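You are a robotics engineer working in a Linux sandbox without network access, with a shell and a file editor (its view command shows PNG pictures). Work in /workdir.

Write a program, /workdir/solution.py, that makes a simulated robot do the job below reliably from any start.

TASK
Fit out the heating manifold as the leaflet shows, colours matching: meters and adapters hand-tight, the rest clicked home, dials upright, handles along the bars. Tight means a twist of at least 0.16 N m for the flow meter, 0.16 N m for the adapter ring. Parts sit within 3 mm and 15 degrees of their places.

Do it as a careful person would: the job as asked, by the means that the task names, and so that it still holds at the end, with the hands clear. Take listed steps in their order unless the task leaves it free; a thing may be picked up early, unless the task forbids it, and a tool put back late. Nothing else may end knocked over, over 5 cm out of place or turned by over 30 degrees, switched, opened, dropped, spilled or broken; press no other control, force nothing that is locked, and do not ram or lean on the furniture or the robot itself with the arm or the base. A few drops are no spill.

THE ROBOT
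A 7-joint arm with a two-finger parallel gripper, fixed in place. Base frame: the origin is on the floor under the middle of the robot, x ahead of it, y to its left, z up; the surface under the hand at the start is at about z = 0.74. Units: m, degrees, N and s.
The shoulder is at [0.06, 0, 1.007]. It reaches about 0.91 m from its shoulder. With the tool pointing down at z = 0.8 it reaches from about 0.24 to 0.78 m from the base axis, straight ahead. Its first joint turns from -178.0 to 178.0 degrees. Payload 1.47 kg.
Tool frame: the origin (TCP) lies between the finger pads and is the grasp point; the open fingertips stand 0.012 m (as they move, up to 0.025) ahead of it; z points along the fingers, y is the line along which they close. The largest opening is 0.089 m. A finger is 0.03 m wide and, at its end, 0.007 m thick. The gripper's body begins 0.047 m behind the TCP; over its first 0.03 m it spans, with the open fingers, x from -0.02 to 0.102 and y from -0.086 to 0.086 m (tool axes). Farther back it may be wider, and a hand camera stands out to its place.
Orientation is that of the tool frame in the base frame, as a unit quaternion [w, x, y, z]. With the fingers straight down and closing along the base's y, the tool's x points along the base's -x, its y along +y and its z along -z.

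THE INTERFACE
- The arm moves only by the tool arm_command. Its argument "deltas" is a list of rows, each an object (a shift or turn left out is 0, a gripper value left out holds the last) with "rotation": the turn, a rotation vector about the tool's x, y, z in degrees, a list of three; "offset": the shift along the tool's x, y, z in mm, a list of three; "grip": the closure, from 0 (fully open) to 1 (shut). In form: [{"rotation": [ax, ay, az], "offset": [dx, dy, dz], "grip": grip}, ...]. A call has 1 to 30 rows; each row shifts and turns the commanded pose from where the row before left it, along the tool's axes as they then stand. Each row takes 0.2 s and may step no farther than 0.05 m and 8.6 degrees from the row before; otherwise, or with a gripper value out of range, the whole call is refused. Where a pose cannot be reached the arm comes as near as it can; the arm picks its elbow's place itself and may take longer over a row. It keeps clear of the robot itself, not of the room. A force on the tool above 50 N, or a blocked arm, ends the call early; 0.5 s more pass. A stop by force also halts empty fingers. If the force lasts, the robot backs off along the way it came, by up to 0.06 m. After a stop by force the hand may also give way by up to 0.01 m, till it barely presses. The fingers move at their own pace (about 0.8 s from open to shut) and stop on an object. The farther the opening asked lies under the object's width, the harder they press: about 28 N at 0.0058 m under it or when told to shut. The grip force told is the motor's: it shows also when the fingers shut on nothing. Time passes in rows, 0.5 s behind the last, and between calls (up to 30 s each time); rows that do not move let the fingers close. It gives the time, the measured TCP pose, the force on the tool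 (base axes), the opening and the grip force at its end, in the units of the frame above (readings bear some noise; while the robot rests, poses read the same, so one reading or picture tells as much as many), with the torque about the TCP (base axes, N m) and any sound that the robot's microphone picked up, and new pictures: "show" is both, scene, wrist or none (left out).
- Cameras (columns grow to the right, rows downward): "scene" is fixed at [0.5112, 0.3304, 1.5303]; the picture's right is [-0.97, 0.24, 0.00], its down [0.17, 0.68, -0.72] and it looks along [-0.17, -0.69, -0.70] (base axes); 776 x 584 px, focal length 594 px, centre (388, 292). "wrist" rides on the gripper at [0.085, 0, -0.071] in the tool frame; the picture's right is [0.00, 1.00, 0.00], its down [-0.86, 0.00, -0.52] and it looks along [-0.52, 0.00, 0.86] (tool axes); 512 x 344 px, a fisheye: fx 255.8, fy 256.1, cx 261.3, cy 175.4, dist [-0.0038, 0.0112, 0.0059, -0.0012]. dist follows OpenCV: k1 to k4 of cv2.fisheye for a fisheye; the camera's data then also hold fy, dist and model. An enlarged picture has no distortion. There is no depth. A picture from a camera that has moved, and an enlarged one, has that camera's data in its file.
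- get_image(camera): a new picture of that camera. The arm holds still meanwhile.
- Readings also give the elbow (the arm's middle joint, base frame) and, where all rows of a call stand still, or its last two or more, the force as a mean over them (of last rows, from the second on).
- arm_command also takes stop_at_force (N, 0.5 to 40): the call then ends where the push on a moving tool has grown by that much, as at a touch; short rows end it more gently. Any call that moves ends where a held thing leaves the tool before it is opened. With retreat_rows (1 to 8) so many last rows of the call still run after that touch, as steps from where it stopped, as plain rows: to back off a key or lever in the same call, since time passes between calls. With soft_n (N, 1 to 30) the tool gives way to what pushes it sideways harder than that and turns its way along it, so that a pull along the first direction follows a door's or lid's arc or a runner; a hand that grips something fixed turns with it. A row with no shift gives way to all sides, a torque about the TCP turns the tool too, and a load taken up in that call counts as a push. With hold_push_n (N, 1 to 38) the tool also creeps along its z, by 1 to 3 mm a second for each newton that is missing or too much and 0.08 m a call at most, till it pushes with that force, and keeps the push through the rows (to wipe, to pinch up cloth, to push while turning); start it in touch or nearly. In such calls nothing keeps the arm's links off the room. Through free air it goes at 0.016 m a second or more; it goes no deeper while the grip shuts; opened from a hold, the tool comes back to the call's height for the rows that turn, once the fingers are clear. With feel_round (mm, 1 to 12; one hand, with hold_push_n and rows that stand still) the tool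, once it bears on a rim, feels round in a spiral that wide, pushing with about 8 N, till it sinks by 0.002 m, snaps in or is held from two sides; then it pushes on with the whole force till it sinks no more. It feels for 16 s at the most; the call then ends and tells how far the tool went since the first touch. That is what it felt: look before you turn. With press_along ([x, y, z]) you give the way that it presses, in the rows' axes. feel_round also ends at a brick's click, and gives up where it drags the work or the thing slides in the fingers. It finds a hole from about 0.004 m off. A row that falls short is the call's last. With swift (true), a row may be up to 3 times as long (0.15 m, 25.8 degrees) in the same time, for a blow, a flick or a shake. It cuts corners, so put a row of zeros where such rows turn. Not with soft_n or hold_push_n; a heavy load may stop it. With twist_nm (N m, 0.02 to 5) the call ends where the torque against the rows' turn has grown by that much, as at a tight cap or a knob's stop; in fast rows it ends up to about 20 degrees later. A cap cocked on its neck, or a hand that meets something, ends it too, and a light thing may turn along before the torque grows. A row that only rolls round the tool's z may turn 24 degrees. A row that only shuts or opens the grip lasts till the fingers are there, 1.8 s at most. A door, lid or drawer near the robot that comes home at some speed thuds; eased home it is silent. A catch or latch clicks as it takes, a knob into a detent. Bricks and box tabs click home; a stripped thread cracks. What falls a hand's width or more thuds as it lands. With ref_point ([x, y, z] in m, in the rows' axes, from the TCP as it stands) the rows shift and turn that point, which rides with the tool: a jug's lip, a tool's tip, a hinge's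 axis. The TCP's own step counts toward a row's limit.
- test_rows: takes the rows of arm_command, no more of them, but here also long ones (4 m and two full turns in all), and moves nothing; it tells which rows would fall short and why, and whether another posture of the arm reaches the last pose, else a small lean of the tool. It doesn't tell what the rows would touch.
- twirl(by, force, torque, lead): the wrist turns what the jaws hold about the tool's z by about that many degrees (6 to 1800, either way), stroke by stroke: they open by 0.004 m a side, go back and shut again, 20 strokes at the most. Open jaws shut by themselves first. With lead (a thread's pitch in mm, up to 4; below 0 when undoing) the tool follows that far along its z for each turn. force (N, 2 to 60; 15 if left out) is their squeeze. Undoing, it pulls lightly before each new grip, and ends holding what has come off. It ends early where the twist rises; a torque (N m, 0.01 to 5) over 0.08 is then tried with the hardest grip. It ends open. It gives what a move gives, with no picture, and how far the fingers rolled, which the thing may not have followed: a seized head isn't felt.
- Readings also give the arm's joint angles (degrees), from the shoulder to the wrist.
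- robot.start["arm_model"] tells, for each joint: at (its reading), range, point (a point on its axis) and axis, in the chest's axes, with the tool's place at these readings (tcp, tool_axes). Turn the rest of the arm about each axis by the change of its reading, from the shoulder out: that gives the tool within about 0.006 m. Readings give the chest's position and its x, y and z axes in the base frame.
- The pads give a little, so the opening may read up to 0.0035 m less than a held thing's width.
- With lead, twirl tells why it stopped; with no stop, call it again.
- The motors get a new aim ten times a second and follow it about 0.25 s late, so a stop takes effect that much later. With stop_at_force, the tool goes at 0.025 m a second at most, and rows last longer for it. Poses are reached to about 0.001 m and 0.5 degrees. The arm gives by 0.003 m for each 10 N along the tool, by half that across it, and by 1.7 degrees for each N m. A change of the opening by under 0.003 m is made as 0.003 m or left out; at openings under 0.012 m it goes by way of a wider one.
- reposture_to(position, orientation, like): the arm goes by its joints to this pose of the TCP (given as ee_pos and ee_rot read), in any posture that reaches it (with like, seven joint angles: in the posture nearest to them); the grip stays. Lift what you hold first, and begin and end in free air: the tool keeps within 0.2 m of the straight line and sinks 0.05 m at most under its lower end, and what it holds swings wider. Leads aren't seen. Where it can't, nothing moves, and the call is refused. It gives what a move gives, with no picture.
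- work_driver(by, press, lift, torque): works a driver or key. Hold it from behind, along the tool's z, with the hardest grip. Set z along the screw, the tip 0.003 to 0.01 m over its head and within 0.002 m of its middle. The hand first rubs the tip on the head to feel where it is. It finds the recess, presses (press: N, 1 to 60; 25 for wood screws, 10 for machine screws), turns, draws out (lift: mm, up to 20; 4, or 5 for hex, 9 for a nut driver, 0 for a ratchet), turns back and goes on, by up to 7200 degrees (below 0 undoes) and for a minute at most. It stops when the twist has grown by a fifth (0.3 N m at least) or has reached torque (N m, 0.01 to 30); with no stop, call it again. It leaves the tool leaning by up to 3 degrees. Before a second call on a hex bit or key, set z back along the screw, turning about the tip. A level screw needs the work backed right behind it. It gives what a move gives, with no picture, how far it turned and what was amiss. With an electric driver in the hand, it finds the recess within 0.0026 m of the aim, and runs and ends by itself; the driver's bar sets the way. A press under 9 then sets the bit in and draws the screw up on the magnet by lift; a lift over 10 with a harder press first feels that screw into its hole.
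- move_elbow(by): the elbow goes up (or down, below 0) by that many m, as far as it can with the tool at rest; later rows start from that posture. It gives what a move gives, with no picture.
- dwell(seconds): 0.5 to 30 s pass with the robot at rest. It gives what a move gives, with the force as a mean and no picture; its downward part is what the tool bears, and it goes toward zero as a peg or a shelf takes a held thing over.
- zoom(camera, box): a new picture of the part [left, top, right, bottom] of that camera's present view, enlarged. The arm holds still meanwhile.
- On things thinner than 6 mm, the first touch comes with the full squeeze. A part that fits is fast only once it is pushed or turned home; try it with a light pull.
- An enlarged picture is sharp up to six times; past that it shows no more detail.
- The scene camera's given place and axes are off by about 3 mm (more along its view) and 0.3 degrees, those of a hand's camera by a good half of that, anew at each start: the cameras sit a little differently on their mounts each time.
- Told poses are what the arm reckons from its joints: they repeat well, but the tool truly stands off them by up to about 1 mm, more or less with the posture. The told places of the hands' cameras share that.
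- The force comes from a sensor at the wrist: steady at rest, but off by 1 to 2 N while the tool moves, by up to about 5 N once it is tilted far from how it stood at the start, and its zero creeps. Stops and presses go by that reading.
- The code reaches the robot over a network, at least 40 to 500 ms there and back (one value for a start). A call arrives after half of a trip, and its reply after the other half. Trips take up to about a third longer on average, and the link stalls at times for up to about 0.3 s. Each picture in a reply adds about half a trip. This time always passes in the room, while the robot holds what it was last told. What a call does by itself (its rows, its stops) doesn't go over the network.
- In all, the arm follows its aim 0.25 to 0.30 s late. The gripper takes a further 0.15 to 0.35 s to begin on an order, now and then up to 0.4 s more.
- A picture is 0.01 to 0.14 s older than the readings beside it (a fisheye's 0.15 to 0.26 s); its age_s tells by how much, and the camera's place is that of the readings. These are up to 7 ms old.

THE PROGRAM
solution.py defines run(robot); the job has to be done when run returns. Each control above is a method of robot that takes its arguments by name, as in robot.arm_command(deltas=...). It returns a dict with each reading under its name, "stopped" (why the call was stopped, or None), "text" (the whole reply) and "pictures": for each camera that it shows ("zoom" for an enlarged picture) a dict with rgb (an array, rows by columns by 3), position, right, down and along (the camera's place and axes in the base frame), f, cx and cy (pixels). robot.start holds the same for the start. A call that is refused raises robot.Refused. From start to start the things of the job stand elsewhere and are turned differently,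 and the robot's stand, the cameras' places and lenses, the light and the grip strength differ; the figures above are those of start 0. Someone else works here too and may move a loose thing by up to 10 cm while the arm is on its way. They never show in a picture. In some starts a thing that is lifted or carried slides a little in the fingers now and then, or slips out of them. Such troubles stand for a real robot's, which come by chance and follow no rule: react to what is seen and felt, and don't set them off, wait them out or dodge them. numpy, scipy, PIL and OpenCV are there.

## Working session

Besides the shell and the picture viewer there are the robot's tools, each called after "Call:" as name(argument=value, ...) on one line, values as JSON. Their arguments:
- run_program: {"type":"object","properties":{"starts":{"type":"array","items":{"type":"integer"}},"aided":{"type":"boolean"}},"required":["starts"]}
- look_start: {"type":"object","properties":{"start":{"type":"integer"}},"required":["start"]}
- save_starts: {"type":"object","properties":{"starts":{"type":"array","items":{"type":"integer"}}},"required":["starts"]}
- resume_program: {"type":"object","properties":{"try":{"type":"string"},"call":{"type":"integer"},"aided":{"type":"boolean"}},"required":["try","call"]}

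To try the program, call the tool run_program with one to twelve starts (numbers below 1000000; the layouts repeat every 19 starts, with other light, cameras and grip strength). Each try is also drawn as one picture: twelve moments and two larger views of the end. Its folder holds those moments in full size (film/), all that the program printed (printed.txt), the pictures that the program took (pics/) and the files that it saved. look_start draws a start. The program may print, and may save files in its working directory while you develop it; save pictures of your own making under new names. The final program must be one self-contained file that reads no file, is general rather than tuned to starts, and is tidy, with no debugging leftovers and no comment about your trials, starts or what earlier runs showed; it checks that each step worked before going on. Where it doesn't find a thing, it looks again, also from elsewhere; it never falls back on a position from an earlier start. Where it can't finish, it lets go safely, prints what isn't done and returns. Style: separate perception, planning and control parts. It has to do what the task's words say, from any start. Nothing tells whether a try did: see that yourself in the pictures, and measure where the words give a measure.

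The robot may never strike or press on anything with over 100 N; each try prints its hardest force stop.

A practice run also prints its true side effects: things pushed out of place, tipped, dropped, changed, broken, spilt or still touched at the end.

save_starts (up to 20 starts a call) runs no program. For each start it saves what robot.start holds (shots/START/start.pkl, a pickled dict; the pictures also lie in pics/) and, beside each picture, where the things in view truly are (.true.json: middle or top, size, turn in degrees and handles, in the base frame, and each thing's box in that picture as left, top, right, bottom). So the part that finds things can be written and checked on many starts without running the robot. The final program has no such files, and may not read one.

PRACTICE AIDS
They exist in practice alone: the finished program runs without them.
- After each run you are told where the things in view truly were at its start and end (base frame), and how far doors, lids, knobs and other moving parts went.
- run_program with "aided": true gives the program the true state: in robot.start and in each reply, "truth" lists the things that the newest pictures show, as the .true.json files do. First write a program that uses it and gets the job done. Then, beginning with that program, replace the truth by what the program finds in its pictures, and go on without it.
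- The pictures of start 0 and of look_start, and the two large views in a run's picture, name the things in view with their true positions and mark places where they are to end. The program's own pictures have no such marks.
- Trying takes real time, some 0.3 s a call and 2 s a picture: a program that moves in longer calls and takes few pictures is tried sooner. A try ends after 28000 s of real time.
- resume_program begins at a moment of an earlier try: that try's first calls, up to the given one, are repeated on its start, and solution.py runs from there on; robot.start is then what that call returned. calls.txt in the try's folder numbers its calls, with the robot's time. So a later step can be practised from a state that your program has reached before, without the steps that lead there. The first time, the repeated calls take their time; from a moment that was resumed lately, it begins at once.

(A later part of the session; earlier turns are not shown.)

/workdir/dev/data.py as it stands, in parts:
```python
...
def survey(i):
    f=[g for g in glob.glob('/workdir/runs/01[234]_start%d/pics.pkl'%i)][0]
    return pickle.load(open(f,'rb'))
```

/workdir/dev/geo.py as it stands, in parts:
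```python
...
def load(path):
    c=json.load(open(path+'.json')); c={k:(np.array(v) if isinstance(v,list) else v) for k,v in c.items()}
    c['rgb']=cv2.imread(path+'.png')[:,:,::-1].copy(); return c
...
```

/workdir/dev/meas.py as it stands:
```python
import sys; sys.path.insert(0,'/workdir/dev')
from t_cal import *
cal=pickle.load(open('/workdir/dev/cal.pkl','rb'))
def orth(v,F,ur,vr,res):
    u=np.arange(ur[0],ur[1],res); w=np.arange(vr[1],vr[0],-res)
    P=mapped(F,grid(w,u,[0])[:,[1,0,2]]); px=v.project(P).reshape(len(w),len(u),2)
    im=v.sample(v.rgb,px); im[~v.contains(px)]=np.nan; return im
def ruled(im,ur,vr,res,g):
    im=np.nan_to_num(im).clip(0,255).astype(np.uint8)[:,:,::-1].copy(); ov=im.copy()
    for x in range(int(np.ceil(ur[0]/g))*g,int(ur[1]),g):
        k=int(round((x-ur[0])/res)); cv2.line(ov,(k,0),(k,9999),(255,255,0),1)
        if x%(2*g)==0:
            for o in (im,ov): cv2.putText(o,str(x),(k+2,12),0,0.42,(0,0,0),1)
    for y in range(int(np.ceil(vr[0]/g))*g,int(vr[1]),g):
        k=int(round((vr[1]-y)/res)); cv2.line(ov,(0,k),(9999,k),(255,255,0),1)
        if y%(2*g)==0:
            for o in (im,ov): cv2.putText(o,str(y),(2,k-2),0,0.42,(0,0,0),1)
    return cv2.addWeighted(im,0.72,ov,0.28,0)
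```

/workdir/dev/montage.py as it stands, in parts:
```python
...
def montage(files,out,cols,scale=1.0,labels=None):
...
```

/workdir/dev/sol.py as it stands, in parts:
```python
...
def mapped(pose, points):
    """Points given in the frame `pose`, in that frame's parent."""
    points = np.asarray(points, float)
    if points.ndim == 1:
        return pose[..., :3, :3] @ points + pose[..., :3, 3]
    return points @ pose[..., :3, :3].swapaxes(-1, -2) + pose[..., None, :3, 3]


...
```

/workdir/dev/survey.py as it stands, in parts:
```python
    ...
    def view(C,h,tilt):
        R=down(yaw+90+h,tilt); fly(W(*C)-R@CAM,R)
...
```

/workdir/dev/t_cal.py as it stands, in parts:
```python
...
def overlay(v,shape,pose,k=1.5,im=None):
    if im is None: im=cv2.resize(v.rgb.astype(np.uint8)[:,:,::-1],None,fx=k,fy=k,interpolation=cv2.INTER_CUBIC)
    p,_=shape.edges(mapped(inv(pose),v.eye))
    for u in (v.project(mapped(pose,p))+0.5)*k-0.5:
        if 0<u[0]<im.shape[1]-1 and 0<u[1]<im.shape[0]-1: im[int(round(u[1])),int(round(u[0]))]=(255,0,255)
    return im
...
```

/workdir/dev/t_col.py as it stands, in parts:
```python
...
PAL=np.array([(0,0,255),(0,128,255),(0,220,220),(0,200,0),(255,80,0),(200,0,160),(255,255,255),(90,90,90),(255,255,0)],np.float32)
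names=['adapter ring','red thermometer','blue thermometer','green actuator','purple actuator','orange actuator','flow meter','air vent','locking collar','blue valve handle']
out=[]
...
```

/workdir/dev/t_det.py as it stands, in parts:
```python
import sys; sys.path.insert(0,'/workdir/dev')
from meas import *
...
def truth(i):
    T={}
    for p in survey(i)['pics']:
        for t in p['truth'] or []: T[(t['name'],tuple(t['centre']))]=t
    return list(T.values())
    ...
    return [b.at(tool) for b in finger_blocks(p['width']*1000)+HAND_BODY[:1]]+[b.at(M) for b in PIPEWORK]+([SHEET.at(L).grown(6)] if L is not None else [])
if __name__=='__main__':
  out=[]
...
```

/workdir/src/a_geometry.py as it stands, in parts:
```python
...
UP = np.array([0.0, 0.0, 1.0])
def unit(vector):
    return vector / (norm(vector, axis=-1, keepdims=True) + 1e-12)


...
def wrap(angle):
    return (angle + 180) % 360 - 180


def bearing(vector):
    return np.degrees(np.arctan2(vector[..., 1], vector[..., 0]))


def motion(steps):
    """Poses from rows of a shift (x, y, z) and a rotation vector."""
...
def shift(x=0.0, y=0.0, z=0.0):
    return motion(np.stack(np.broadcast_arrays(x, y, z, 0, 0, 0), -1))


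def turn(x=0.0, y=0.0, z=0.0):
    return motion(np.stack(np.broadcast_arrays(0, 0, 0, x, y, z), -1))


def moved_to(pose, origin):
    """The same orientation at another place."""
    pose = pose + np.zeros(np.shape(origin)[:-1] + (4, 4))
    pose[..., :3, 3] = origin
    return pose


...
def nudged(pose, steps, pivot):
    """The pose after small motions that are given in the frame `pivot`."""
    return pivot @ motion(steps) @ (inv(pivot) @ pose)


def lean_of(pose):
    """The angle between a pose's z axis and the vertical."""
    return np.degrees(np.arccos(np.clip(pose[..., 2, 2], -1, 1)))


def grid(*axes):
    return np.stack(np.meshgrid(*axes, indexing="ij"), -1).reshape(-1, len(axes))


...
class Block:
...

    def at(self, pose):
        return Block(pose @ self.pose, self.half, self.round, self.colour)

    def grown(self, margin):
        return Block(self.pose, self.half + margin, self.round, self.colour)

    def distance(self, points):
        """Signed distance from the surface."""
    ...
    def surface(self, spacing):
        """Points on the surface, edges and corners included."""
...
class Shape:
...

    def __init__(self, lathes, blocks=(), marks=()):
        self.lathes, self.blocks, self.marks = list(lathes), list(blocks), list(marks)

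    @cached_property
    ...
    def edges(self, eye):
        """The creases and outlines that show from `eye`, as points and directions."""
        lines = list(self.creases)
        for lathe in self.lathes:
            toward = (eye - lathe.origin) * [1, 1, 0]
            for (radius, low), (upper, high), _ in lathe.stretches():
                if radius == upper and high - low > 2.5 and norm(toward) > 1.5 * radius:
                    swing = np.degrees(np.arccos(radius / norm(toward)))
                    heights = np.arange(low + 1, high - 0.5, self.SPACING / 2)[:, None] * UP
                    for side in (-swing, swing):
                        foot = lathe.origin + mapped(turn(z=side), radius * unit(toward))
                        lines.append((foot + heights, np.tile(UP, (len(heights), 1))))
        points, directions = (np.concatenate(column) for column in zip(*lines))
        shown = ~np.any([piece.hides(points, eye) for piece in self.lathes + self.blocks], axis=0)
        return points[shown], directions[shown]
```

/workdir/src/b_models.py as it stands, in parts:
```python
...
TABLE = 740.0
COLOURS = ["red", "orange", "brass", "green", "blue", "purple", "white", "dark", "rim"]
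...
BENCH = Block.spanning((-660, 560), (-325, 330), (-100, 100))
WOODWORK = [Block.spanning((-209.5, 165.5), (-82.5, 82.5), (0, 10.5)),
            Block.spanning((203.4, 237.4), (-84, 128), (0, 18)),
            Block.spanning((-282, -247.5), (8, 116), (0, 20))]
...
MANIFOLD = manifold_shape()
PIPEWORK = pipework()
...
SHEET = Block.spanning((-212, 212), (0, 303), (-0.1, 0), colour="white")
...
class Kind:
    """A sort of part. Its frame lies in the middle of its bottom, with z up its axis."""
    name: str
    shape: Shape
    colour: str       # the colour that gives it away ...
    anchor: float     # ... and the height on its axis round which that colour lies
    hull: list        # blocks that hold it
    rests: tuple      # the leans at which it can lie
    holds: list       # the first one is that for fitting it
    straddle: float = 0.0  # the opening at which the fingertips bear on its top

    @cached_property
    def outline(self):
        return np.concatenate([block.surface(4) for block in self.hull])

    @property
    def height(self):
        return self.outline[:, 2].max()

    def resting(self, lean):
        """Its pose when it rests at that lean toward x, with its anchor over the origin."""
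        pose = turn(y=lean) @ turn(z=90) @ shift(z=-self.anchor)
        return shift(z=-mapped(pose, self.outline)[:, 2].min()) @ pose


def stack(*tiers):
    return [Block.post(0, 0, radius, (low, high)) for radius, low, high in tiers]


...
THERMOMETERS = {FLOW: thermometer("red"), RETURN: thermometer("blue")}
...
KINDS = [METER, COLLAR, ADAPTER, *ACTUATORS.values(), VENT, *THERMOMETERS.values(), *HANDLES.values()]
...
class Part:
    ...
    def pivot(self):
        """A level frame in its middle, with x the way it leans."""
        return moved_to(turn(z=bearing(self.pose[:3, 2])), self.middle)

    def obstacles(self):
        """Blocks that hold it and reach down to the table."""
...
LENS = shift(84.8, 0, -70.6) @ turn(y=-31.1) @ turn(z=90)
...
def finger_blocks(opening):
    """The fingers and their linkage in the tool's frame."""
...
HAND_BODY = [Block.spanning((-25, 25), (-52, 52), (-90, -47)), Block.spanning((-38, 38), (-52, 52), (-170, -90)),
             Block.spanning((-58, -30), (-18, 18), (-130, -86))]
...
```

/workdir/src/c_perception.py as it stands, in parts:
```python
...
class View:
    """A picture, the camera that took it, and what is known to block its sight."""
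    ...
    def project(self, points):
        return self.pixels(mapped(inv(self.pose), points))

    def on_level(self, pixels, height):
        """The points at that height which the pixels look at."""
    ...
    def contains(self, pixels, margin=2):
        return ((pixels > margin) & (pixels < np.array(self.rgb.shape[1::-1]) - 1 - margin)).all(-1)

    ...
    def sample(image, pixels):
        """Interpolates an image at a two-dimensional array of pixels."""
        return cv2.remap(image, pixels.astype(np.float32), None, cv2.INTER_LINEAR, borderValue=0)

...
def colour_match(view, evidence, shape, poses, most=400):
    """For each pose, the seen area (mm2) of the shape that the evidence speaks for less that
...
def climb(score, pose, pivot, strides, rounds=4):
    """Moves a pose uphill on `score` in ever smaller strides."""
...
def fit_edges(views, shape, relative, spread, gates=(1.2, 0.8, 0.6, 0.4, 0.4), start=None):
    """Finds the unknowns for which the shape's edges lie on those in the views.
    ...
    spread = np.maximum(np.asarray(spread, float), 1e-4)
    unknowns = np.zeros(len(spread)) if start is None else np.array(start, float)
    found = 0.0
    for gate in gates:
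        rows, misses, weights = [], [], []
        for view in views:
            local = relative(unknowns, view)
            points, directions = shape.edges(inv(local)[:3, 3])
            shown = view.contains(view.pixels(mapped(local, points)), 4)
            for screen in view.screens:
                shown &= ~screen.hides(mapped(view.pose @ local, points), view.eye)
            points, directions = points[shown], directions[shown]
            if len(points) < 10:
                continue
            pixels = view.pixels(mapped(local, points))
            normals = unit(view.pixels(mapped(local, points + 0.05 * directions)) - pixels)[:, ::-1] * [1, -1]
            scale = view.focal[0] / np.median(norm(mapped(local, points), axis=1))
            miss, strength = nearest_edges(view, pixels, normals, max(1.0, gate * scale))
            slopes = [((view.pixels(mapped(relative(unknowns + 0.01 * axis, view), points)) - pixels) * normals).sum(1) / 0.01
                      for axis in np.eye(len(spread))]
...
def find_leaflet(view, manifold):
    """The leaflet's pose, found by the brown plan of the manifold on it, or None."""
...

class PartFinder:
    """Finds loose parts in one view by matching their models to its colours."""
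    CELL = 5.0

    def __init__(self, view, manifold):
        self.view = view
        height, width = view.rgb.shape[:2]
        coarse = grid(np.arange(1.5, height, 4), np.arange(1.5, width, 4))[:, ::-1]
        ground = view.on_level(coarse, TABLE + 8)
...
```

View /workdir/view/m.png

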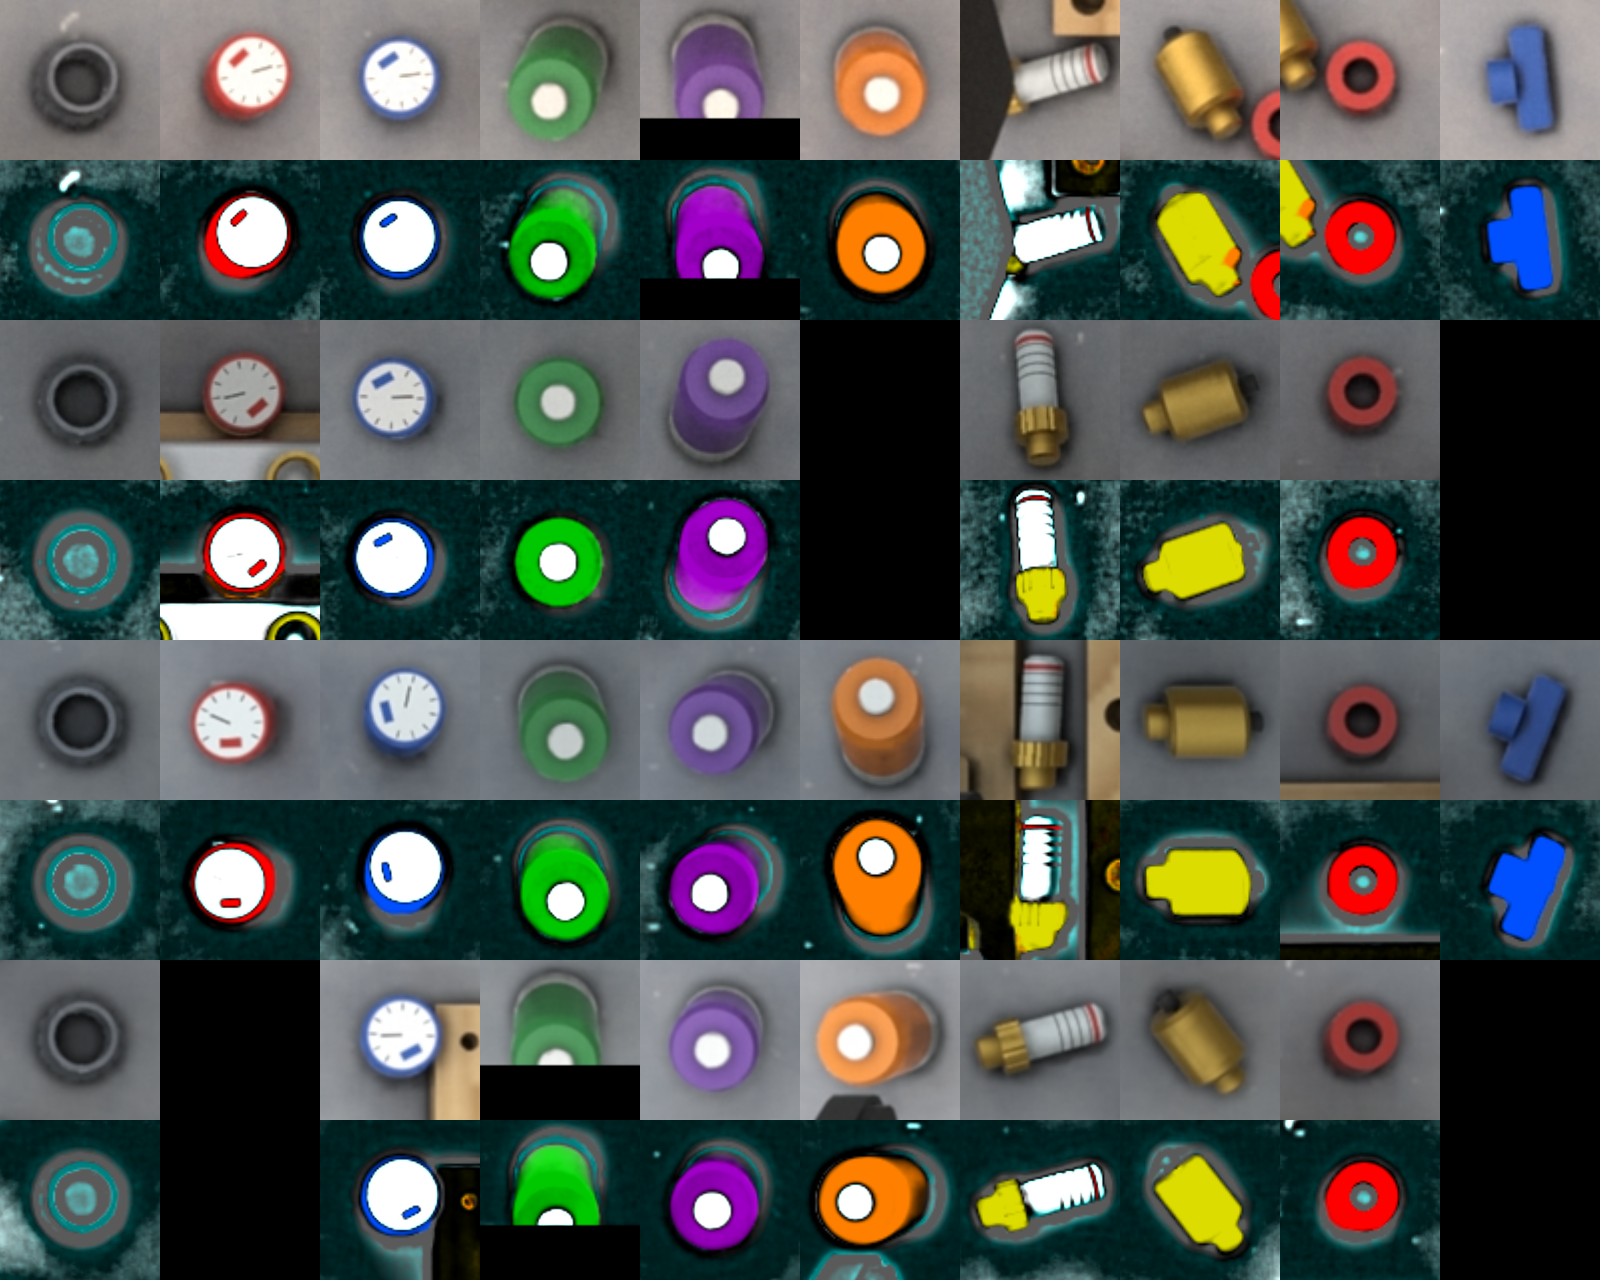

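```bash
cd /workdir; cat > dev/layouts.py <<'E'
import sys; sys.path.insert(0,'/workdir/dev')
from t_det import *
def full_truth(i):
    T=truth(i)
    for f in glob.glob('/workdir/shots/%d/pics/*.true.json'%i):
        for t in json.load(open(f))['things']:
            if not any(t['name']==u['name'] and norm(np.subtract(t['centre'],u['centre']))<0.004 for u in T): T.append(t)
    return T
if __name__=='__main__':
    im=np.full((800,1500,3),255,np.uint8)
    for i in range(19):
        M=cal[i][0]; T=full_truth(i)
        K=[t for t in T if t['name'].replace(' valve','') in [k.name for k in KINDS]]
        X=mapped(inv(M),np.array([t['centre'] for t in K])*1000); b=mapped(inv(M),[60,0,0])
        print(i,len(K),X.min(0)[:2],X.max(0)[:2],'shoulder',b[:2],sorted(set(t['name'] for t in T)-set(t['name'] for t in K)))
        for x,t in zip(X,K): cv2.circle(im,(int(750+x[0]),int(400-x[1])),5,(0,0,200) if t['tilt']>20 else (200,0,0),-1)
    for b in WOODWORK+PIPEWORK:
        c=b.pose[:3,3]; cv2.rectangle(im,(int(750+c[0]-b.half[0]),int(400-c[1]-b.half[1])),(int(750+c[0]+b.half[0]),int(400-c[1]+b.half[1])),(0,0,0),1)
    for x in range(-700,701,100): cv2.putText(im,str(x),(740+x,790),0,0.4,(0,0,0))
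    for y in range(-300,400,100): cv2.putText(im,str(y),(0,400-y),0,0.4,(0,0,0))
    cv2.imwrite('view/m.png',im)
E
python3 dev/layouts.py
```

```text
0 16 [-437.19 -243.25] [421.58 143.4 ] shoulder [ -67.56 -551.27] []
1 17 [-466.79 -237.35] [478.75 198.51] shoulder [ -27.43 -532.88] []
2 16 [-408.01 -212.62] [422.02 179.78] shoulder [  19.45 -532.44] []
3 16 [-440.8  -235.76] [438.24 142.39] shoulder [  17.54 -583.03] []
4 16 [-418.71 -241.08] [449.4  212.15] shoulder [ -31.59 -533.56] []
5 16 [-356.09 -266.39] [405.68 212.29] shoulder [  70.08 -532.51] []
6 16 [-418.1  -217.59] [418.   221.61] shoulder [-128.27 -533.07] []
7 16 [-441.67 -183.96] [442.29 243.32] shoulder [ -34.02 -532.21] []
8 16 [-498.33 -252.77] [463.03 225.59] shoulder [  72.89 -533.09] []
9 17 [-482.82 -241.66] [429.39 217.93] shoulder [ -30.58 -532.53] []
10 16 [-439.67 -229.62] [385.19 191.7 ] shoulder [-130.04 -532.46] []
11 16 [-410.38 -243.16] [494.89 186.53] shoulder [ -28.68 -533.58] []
12 17 [-486.71 -249.32] [407.62 192.51] shoulder [  76.35 -532.01] []
13 16 [-508.36 -244.63] [433.84 192.31] shoulder [ -76.11 -533.73] []
14 16 [-520.03 -244.39] [434.99 236.56] shoulder [ -32.25 -533.4 ] []
15 16 [-366.61 -212.37] [350.69 183.47] shoulder [ -82.1  -532.35] []
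16 17 [-495.83 -223.13] [473.7  188.51] shoulder [ -26.45 -532.91] []
17 16 [-459.87 -286.74] [413.23 166.96] shoulder [ 169.72 -532.75] []
18 16 [-398.01 -189.24] [394.16 231.81] shoulder [  14.81 -533.99] []
```

View /workdir/view/m.png

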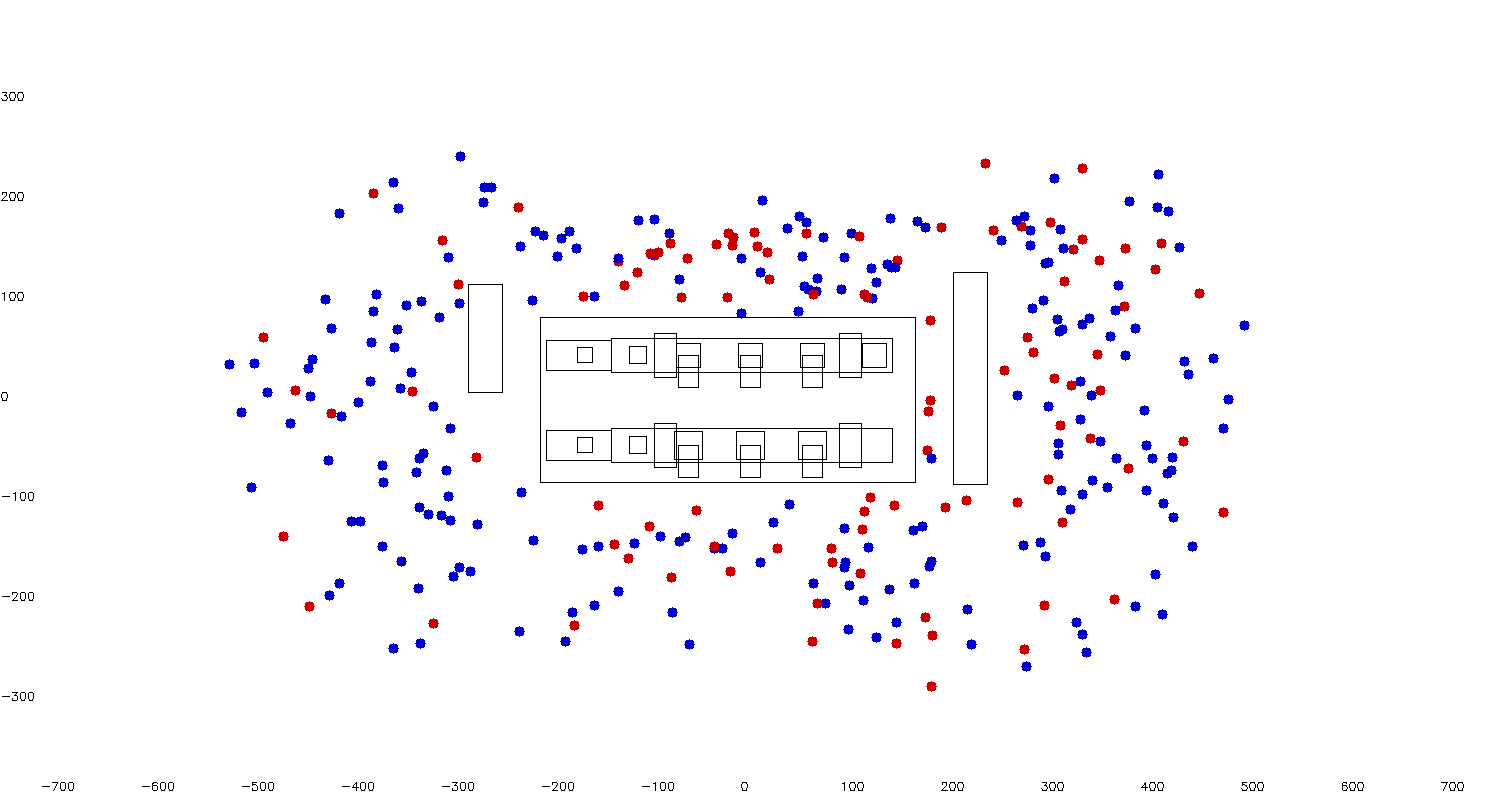

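```bash
cd /workdir; df -h . | tail -1; python3 - <<'E'
import re
s=open('src/c_perception.py').read()
head=s[:s.index('class PartFinder:')]
head=head.replace('''    @cached_property
    def colours(self):''','''    def shows(self, points):
        """Whether each point lies in the picture with nothing known in front of it."""
        shown = self.contains(self.project(points), 4)
        for screen in self.screens:
            shown &= ~screen.hides(points, self.eye)
        return shown

    @cached_property
    def colours(self):''')
head=head.replace('''            shown = view.contains(view.pixels(mapped(local, points)), 4)
            for screen in view.screens:
                shown &= ~screen.hides(mapped(view.pose @ local, points), view.eye)
''','''            shown = view.shows(mapped(view.pose @ local, points))
''')
new='''def edge_match(view, shape, poses):
    """For poses near the first, how well the shape's edges fall on edges of the same direction."""
    points, directions = shape.edges(mapped(inv(poses[0]), view.eye))
    shown = np.flatnonzero(view.shows(mapped(poses[0], points)))
    shown = shown[::len(shown) // 150 + 1]
    if len(shown) < 10:
        return np.zeros(len(poses))
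    points, directions = points[shown], directions[shown]
    x, y = unit(view.project(mapped(poses[0], points + 0.05 * directions)) - view.project(mapped(poses[0], points))).T
    scale = view.focal[0] / norm(poses[0, :3, 3] - view.eye)
    smooth = cv2.GaussianBlur(view.balanced, (0, 0), 0.25 * scale)
    level = smooth.mean(2, keepdims=True) + 0.4
    down, across = (slope * scale / level for slope in np.gradient(smooth, axis=(0, 1)))
    tensor = np.stack([(across * across).sum(2), (across * down).sum(2), (down * down).sum(2)], -1).astype(np.float32)
    xx, xy, yy = np.moveaxis(view.sample(cv2.GaussianBlur(tensor, (0, 0), 0.4 * scale), view.project(mapped(poses, points))), -1, 0)
    strength = np.sqrt(np.maximum((xx - yy) * (y * y - x * x) - 4 * xy * x * y, 0))
    return (strength / (strength + 0.15)).mean(1)


def refined(view, part, pivot, spread, gates=(1.0, 0.6, 0.4, 0.4)):
    """The part moved, in the frame `pivot`, so that its edges fit the view."""
    back = inv(view.pose)
    steps, found = fit_edges([view], part.kind.shape, lambda steps, _: back @ nudged(part.pose, steps, pivot), spread, gates)
    return Part(part.kind, nudged(part.pose, steps, pivot), found)


def with_dial_read(view, part):
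    """The part; a thermometer turned so that the coloured field of its dial lies toward its -y."""
    if part.kind not in THERMOMETERS.values():
        return part
    angles = np.arange(0, 360, 4)
    spokes = mapped(part.pose @ turn(z=angles), grid([0], -np.arange(6, 12.1, 1), [part.kind.height]))
    share = view.sample(view.colours[COLOURS.index(part.kind.colour)], view.project(spokes)).mean(1)
    pull = np.maximum(share - share.max() / 4, 0) @ np.exp(1j * np.radians(angles))
    return Part(part.kind, part.pose @ turn(z=np.angle(pull, deg=True)), part.match)


def find_in_hand(view, part, pinch):
    """The held part, which may have slid or swung about the line between the pads (`pinch`)."""
    steps = np.concatenate([np.zeros((1, 6)), grid(np.arange(-9, 9.1, 1.5), [0], np.arange(-9, 15.1, 1.5), [0], np.arange(-30, 31, 3), [0])])
    poses = nudged(part.pose, steps, pinch)
    area, whole = colour_match(view, view.colours, part.kind.shape, poses)
    scores = edge_match(view, part.kind.shape, poses) + 0.3 * area / whole - 0.002 * norm(steps * [1, 1, 1, 1, 0.4, 1], axis=1)
    starts = [part.pose, poses[scores.argmax()]]
    fits = [refined(view, Part(part.kind, pose), pinch, [1.5, 0.5, 1.5, 1.0, 3, 1.0]) for pose in starts]
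    return fits[1] if fits[1].match > fits[0].match + 0.03 else fits[0]


def find_seated(view, part):
    """The part where it stands on its seat's axis, at or above the given pose."""
    poses = part.pose @ shift(z=np.arange(0, 16, 0.5))
    return refined(view, Part(part.kind, poses[edge_match(view, part.kind.shape, poses).argmax()]), part.pose, [0.3, 0.3, 2, 1.5, 1.5, 2])


def refit_manifold(view, manifold):
    """The manifold's pose as the arm reckons it in its present posture."""
    back = inv(view.pose)
    steps, found = fit_edges([view], MANIFOLD, lambda steps, _: back @ manifold @ motion(steps), [0.8, 0.8, 0.2, 0, 0, 0], (0.8, 0.6, 0.4, 0.4))
    return manifold @ motion(steps) if found > 0.5 else manifold


class PartFinder:
    """Finds loose parts in one view by matching their models to its colours and edges."""
    CELL = 4.0

    def __init__(self, view, manifold):
        self.view = view
        self.woodwork = [block.at(manifold) for block in WOODWORK]
        height, width = view.rgb.shape[:2]
        coarse = grid(np.arange(1.5, height, 4), np.arange(1.5, width, 4))[:, ::-1]
        ground = view.on_level(coarse, TABLE + 8)

        def mask(covered):
            covered = cv2.dilate(covered.reshape(-1, (width + 2) // 4).astype(np.uint8), np.ones((2, 2), np.uint8))
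            return 1 - cv2.resize(covered, (width, height), interpolation=cv2.INTER_NEAREST).astype(np.float32)

        hidden = (BENCH.at(manifold).distance(ground) > 0) | (view.rgb[1::4, 1::4].max(2).ravel()[:len(ground)] < 4)
        for screen in view.screens:
            hidden |= screen.grown(1.5).hides(ground, view.eye)
        floor = view.on_level(coarse, TABLE + 0.5)
        self.open = mask(hidden)
        bare = mask(np.any([block.grown(2).hides(floor, view.eye) for block in self.woodwork], 0))
        self.evidence = (2 * view.colours - 1) * self.open
        for colour in ("brass", "orange", "dark"):
            layer = self.evidence[COLOURS.index(colour)]
            layer *= np.where(layer > 0, 0.15 + 0.85 * bare, 1)

    def score(self, kind, poses, most=400):
        return colour_match(self.view, self.evidence, kind.shape, poses, most)[0]

    def judge(self, part):
        """The area (mm2) that speaks for the part, the area of it that shows, and that area's share of the whole."""
        points, normals, areas, colours = part.kind.shape.skin
        eye = mapped(inv(part.pose), self.view.eye)
        areas = areas * np.maximum(0, (normals * unit(eye - points)).sum(1)) * ~part.kind.shape.hides(points, eye)
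        pixels = self.view.project(mapped(part.pose, points))[None]
        votes = np.choose(colours, [self.view.sample(layer, pixels)[0] for layer in self.evidence])
        shown = areas @ self.view.sample(self.open, pixels)[0]
        return areas @ votes, max(shown, 1), shown / areas.sum()

    def seeds(self, kind):
        """Places on the table round which the kind's colour shows."""
        blur = 9 * self.view.focal[0] / (self.view.eye[2] - TABLE)
        marked = cv2.GaussianBlur(np.maximum(self.evidence[COLOURS.index(kind.colour)], 0), (0, 0), blur) > 0.06
        pixels = np.argwhere(marked[::2, ::2])[:, ::-1] * 2.0
        places = self.view.on_level(pixels, TABLE + kind.anchor)[:, :2]
        return np.unique(np.round(places / self.CELL), axis=0) * self.CELL

    def settled(self, part):
        """The part as it comes to rest where it lies, wholly or partly, on the woodwork."""
        leans = np.zeros(1) if abs(part.pose[2, 2]) > 0.97 else np.arange(-24, 25, 1.0)
        centre = moved_to(part.pivot(), mapped(part.pose, UP * part.kind.anchor))
        poses = nudged(part.pose, np.outer(leans, np.eye(6)[4]), centre)
        points = mapped(poses, part.kind.outline)
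        ground = np.full(points.shape[:-1], TABLE)
        for block in self.woodwork:
            over = block.distance(points * [1, 1, 0] + block.pose[2, 3] * UP) < -2.5
            ground[over] = block.top
        if ground[len(leans) // 2].max() == TABLE:
            return part
        rises = (ground - points[..., 2]).max(1)
        return Part(part.kind, shift(z=rises.min()) @ poses[rises.argmin()])

    def fitted(self, part):
        """The part slid and turned on the table to where it fits best."""
        turns = 8.0 if part.kind.shape.blocks or abs(part.pose[2, 2]) < 0.97 else 0.0
        pose = climb(lambda poses: self.score(part.kind, poses), part.pose, part.pivot(), [2, 2, 0, 0, 0, turns], 3)
        return Part(part.kind, pose)

    def guesses(self, kind):
        """Parts of this kind that might lie in the view, each with the odds of its way of resting."""
        places = self.seeds(kind)
        for lean in kind.rests if len(places) else ():
            headings = np.arange(0, 360, 18) if 0 < lean < 180 or kind.shape.blocks else np.zeros(1)
            poses = shift(places[:, 0], places[:, 1], TABLE)[:, None] @ turn(z=headings) @ kind.resting(lean)
            scores = np.concatenate([self.score(kind, some.reshape(-1, 4, 4), 1400 // (len(headings) + 2))
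                                     for some in np.array_split(poses, len(poses) // 200 + 1)]).reshape(poses.shape[:2])
            for _ in range(6):
                place, heading = np.unravel_index(scores.argmax(), scores.shape)
                if scores[place, heading] < 40:
                    break
                scores[norm(places - places[place], axis=1) < 24] = 0
                yield self.fitted(Part(kind, poses[place, heading])), 1.0 if lean in kind.rests[:2 if kind.lies else 1] else 0.75

    def parts(self):
        """The parts that explain the most of the view without lying in each other."""
        guesses = []
        for part, odds in itertools.chain.from_iterable(self.guesses(kind) for kind in KINDS):
            area, shown, share = self.judge(part)
            if share < 0.3 or area < 0.2 * shown:
                continue
            for _ in range(2):
                part = self.fitted(self.settled(part))
            part = refined(self.view, part, part.pivot(), [1.5, 1.5, 0, 0, 0, 4], (1.5, 1.0, 0.6))
            area, shown, share = self.judge(part)
            edges = edge_match(self.view, part.kind.shape, part.pose[None])[0]
            part.match = np.sqrt(max(area, 0) / shown * edges)
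            guesses.append((odds * area * part.match ** 2, part, share))
        found = []
        for _, part, share in sorted(guesses, key=lambda guess: -guess[0]):
            if part.match > 0.25 and not any(overlap(part, other) for other, _ in found):
                found.append((with_dial_read(self.view, part), share))
        return found


def overlap(one, other):
    """Whether two parts would have to lie in each other."""
    if norm(one.middle - other.middle) > 70:
        return False
    points = mapped(one.pose, np.concatenate([block.grown(-3).surface(5) for block in one.kind.hull if block.half.min() > 4]))
    return min(block.distance(points).min() for block in other.obstacles()) < -2


'''
open('src/c_perception.py','w').write(head+new)
s=open('src/a_geometry.py').read()
s=s.replace('''    def __init__(self, lathes, blocks=(), marks=()):
        self.lathes, self.blocks, self.marks = list(lathes), list(blocks), list(marks)
''','''    def __init__(self, lathes, blocks=()):
        self.lathes, self.blocks = list(lathes), list(blocks)

    def hides(self, points, eye):
        return np.any([piece.hides(points, eye) for piece in self.lathes + self.blocks], axis=0)
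''')
s=s.replace('''        shown = ~np.any([piece.hides(points, eye) for piece in self.lathes + self.blocks], axis=0)
''','''        shown = ~self.hides(points, eye)
''')
s=s.replace('''    def at(self, pose):
        return Block''','''    @property
    def top(self):
        return self.pose[2, 3] + self.half[2]

    def at(self, pose):
        return Block''')
open('src/a_geometry.py','w').write(s)
s=open('src/b_models.py').read()
s=s.replace('''    def resting(self, lean):''','''    @property
    def lies(self):
        """Whether it is likelier to lie than to stand."""
        return self.colour == "brass" or bool(self.shape.blocks)

    def resting(self, lean):''')
open('src/b_models.py','w').write(s)
E
cat > dev/t_det.py <<'E'
import sys; sys.path.insert(0,'/workdir/dev')
from meas import *
import json
def truth(i):
    T={}
    for p in survey(i)['pics']:
        for t in p['truth'] or []: T[(t['name'],tuple(t['centre']))]=t
    T=list(T.values())
    for f in glob.glob('/workdir/shots/%d/pics/*.true.json'%i):
        for t in json.load(open(f))['things']:
            if not any(t['name']==u['name'] and norm(np.subtract(t['centre'],u['centre']))<0.004 for u in T): T.append(t)
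    return T
def screens(p,M,m,L):
    tool=View(p).told@inv(LENS)
    return [b.at(tool) for b in finger_blocks(p['width']*1000)+HAND_BODY[:1]]+[b.at(M) for b in PIPEWORK]+([SHEET.at(L).grown(6)] if L is not None else [])
if __name__=='__main__':
  out=[]; good={}; 
  for i in map(int,sys.argv[1:]):
    P=survey(i)['pics']; M,m,g=cal[i]; T=truth(i)
    L=find_leaflet(View(P[8],m,g,screens(P[8],M,m,None)[:13]),M); msg=[]; t=time.time()
    for k in (3,5,7):
        v=View(P[k],m,g,screens(P[k],M,m,L)); F=PartFinder(v,M); parts=F.parts()
        for p,sh in parts:
            if sh<0.6: continue
            n=p.kind.name.replace(' handle',' valve handle'); c=[(norm(np.array(t['centre'])*1000-p.middle),t) for t in T if t['name']==n]
            d,tt=min(c,key=lambda a:a[0]) if c else (99,None)
            if d>4 or abs(lean_of(p.pose)-tt['tilt'])>12: msg.append('%d:%s d%.0f l%.0f m%.2f s%.2f'%(k,p.kind.name,d,lean_of(p.pose),p.match,sh))
            else: good.setdefault(p.kind.name,[]).append((d,p.match,wrap(bearing(p.pose[:3,0])-tt['yaw'])))
        for tt in T:
            kind=[q for q in KINDS if q.name==tt['name'].replace(' valve','')]
            if not kind: continue
            c=np.array(tt['centre'])*1000; pp=Part(kind[0],shift(c[0],c[1],TABLE)@kind[0].resting(0))
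            if F.judge(pp)[2]>0.9 and not any(norm(p.middle-c)<15 for p,_ in parts): msg.append('%d:MISS %s @%s'%(k,tt['name'],v.project(c).astype(int)))
        im=cv2.resize(v.rgb.astype(np.uint8)[:,:,::-1],None,fx=1.1,fy=1.1)
        for p,sh in parts: im=overlay(v,p.kind.shape,p.pose,1.1,im)
        im=(im*(0.5+0.5*cv2.resize(F.open,im.shape[1::-1]))[...,None]).astype(np.uint8); out.append(im)
    print(i,'%.0fs'%(time.time()-t),'; '.join(msg))
  for n,a in good.items(): a=np.array(a); print(n,len(a),'err %.1f'%a[:,0].mean(),'match',np.percentile(a[:,1],[0,10,50]),np.round(a[:8,2]) if 'thermo' in n else '')
  montage(out[:6],'view/m.png',3)
E
python3 dev/t_det.py 1 9 4 13 0
```

```text
/dev/vda        252G  2.0G   80G   3% /
1 7s 3:blue handle d7 l180 m0.48 s1.00; 3:red thermometer d408 l90 m0.44 s0.87; 3:MISS blue thermometer @[256 210]
9 10s 5:MISS flow meter @[436 309]; 7:MISS flow meter @[107 309]
4 10s 3:blue handle d99 l108 m0.63 s1.00
13 10s 3:blue handle d99 l108 m0.53 s1.00; 5:red handle d7 l0 m0.47 s1.00; 7:air vent d13 l0 m0.36 s1.00
0 10s 5:adapter ring d400 l114 m0.37 s1.00; 5:green actuator d16 l180 m0.32 s1.00; 5:locking collar d26 l90 m0.26 s0.69; 5:MISS green actuator @[ 57 148]
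orange actuator 3 err 1.1 match [0.46 0.48 0.53] 
red thermometer 5 err 1.2 match [0.48 0.5  0.53] [ 0. -1.  1.  0. -1.]
purple actuator 5 err 1.2 match [0.39 0.4  0.42] 
adapter ring 15 err 1.4 match [0.48 0.56 0.58] 
flow meter 13 err 1.4 match [0.41 0.44 0.51] 
green actuator 5 err 1.5 match [0.33 0.36 0.46] 
locking collar 15 err 1.4 match [0.6  0.63 0.69] 
air vent 5 err 1.2 match [0.35 0.39 0.47] 
red handle 6 err 2.3 match [0.51 0.52 0.54] 
blue handle 2 err 1.4 match [0.47 0.48 0.53] 
blue thermometer 4 err 1.3 match [0.48 0.49 0.51] [ 0. -1.  2.  0.]
```

```bash
cd /workdir; python3 dev/t_det.py 1 9 | head -2
```

```text
1 7s 3:blue handle d7 l180 m0.48 s1.00; 3:red thermometer d408 l90 m0.44 s0.87; 3:MISS blue thermometer @[256 210]
9 10s 5:MISS flow meter @[436 309]; 7:MISS flow meter @[107 309]
```

View /workdir/view/m.png

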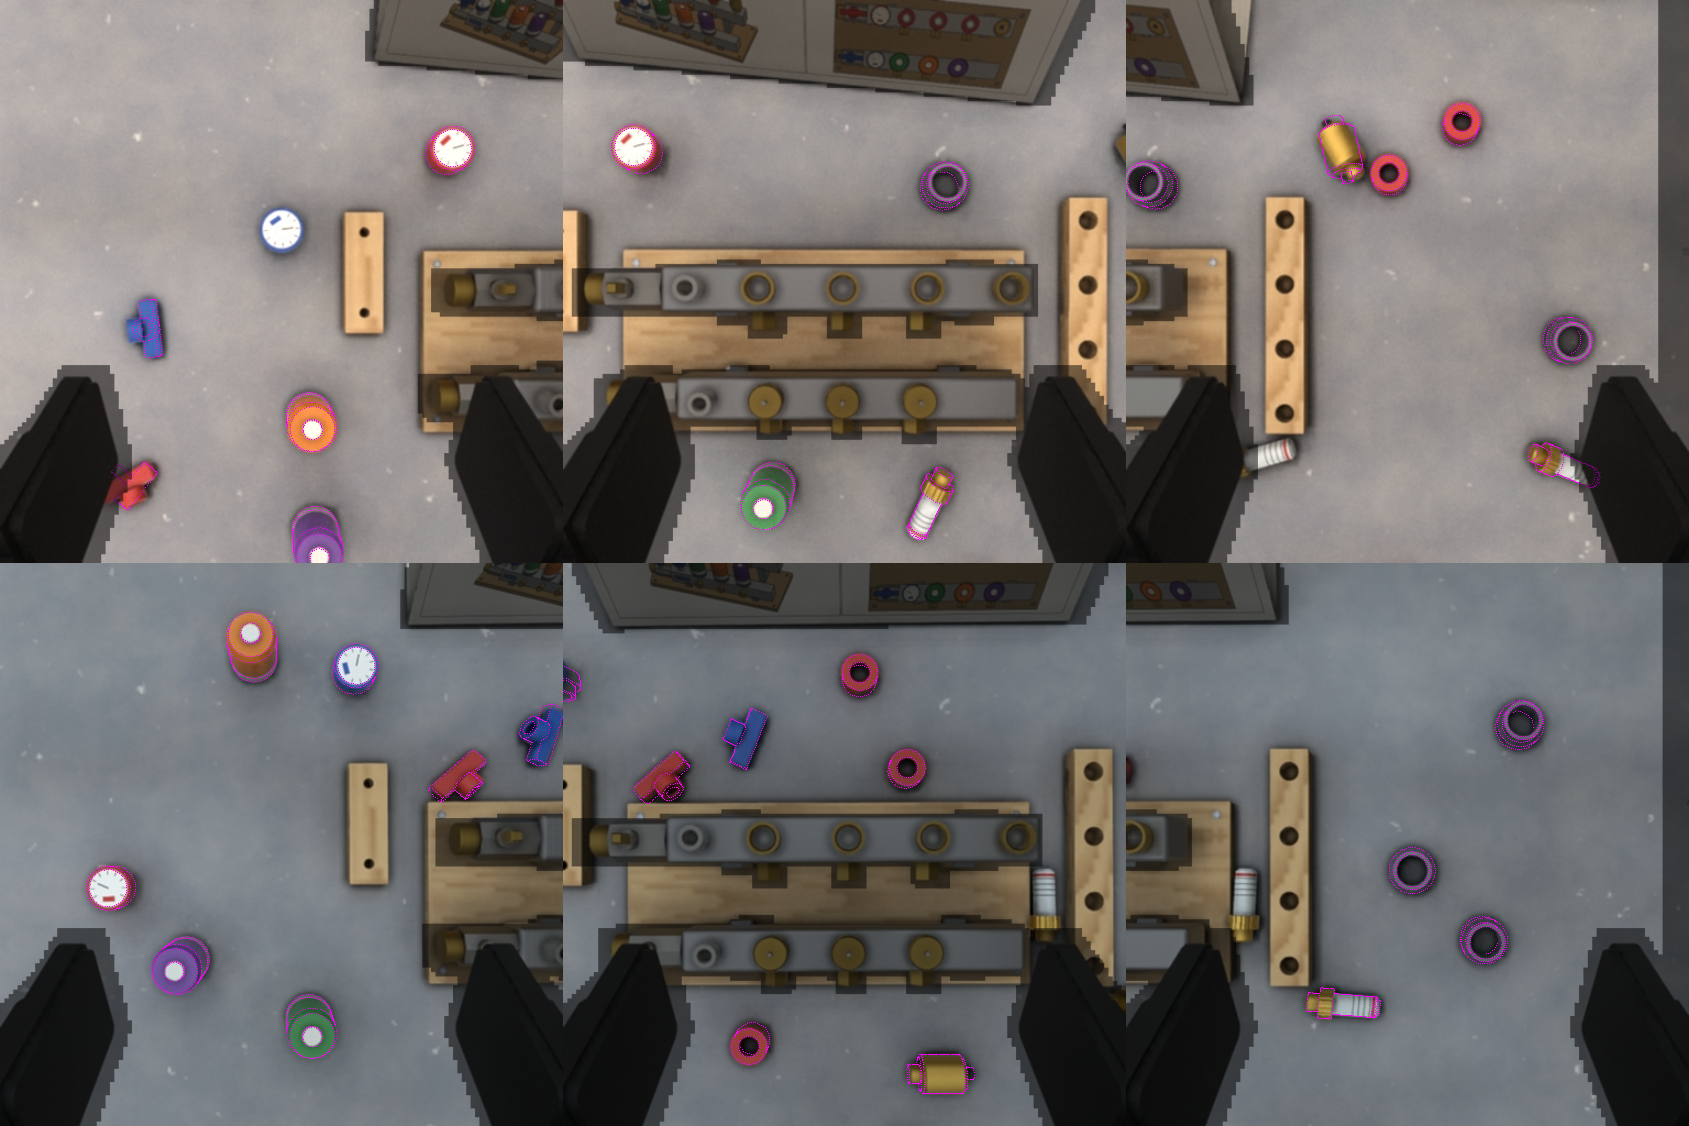

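```bash
cd /workdir; cat > dev/t_close.py <<'E'
import sys; sys.path.insert(0,'/workdir/dev')
from t_det import *
def load(f):
    p=json.load(open(f[:-4]+'.json')); p['rgb']=cv2.imread(f)[:,:,::-1]; return p
M0=shift(398.07,-440.94,740)@turn(z=-134.92); m0=motion([0.4,0.06,7,0.03,-0.06,-0.03])
if __name__=='__main__':
  T=truth(0); out=[]
  for k,n,kind,lean in [(4,'flow meter',METER,96),(9,'air vent',VENT,90),(14,'red valve handle',HANDLES[FLOW],108),(19,'red valve handle',HANDLES[FLOW],108),(57,'red valve handle',HANDLES[FLOW],108),(61,'red valve handle',HANDLES[FLOW],108),(24,'red thermometer',THERMOMETERS[FLOW],0),(37,'red thermometer',THERMOMETERS[FLOW],0),(42,'orange actuator',ACTUATORS['orange'],0),(47,'adapter ring',ADAPTER,0),(52,'locking collar',COLLAR,0),(31,'locking collar',COLLAR,0)]:
    p=load('runs/004_start0/pics/%03d_zoom.png'%k); v=View(p,m0,cal[0][2])
    t=min([t for t in T if t['name']==n],key=lambda t:norm(v.project(np.array(t['centre'])*1000)-256)); c=np.array(t['centre'])*1000
    F=PartFinder(v,M0); best=None
    for h in range(0,360,10):
        q=Part(kind,turn(z=h)@kind.resting(lean)); q.pose=shift(*(c-q.middle)[:2],TABLE)@q.pose; s=F.score(kind,q.pose[None])[0]
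        if best is None or s>best[0]: best=(s,q)
    q=F.fitted(best[1]); q=refined(v,q,q.pivot(),[1.5,1.5,0,0,0,4]); print(n,q.middle-c,round(q.match,2))
    z=512/ (v.focal[0]/norm(v.eye-c)*80); im=overlay(v,kind.shape,q.pose,z*420/512); u=(v.project(q.middle)*z*420/512).astype(int)
    im=cv2.copyMakeBorder(im,210,210,210,210,0); out.append(im[u[1]:u[1]+420,u[0]:u[0]+420])
  montage(out,'view/m.png',4)
E
python3 dev/t_close.py
```

```text
flow meter [-0.23 -0.42 -0.04] 0.78
air vent [-0.82  0.67 -0.  ] 0.6
red valve handle [-0.11 -0.55  0.56] 0.43
red valve handle [ 0.28 -0.32  0.56] 0.39
red valve handle [-1.46 -1.43  0.56] 0.35
red valve handle [-4.3  -0.61  0.56] 0.21
red thermometer [-0.25  0.33 -0.  ] 0.56
red thermometer [ 0.63 -1.83 -0.  ] 0.45
orange actuator [ 0.31 -0.66 -0.  ] 0.68
adapter ring [-1.68 -0.72  0.5 ] 0.67
locking collar [-0.53 -0.93  0.  ] 0.81
locking collar [ 0.54 -0.99  0.  ] 0.47
```

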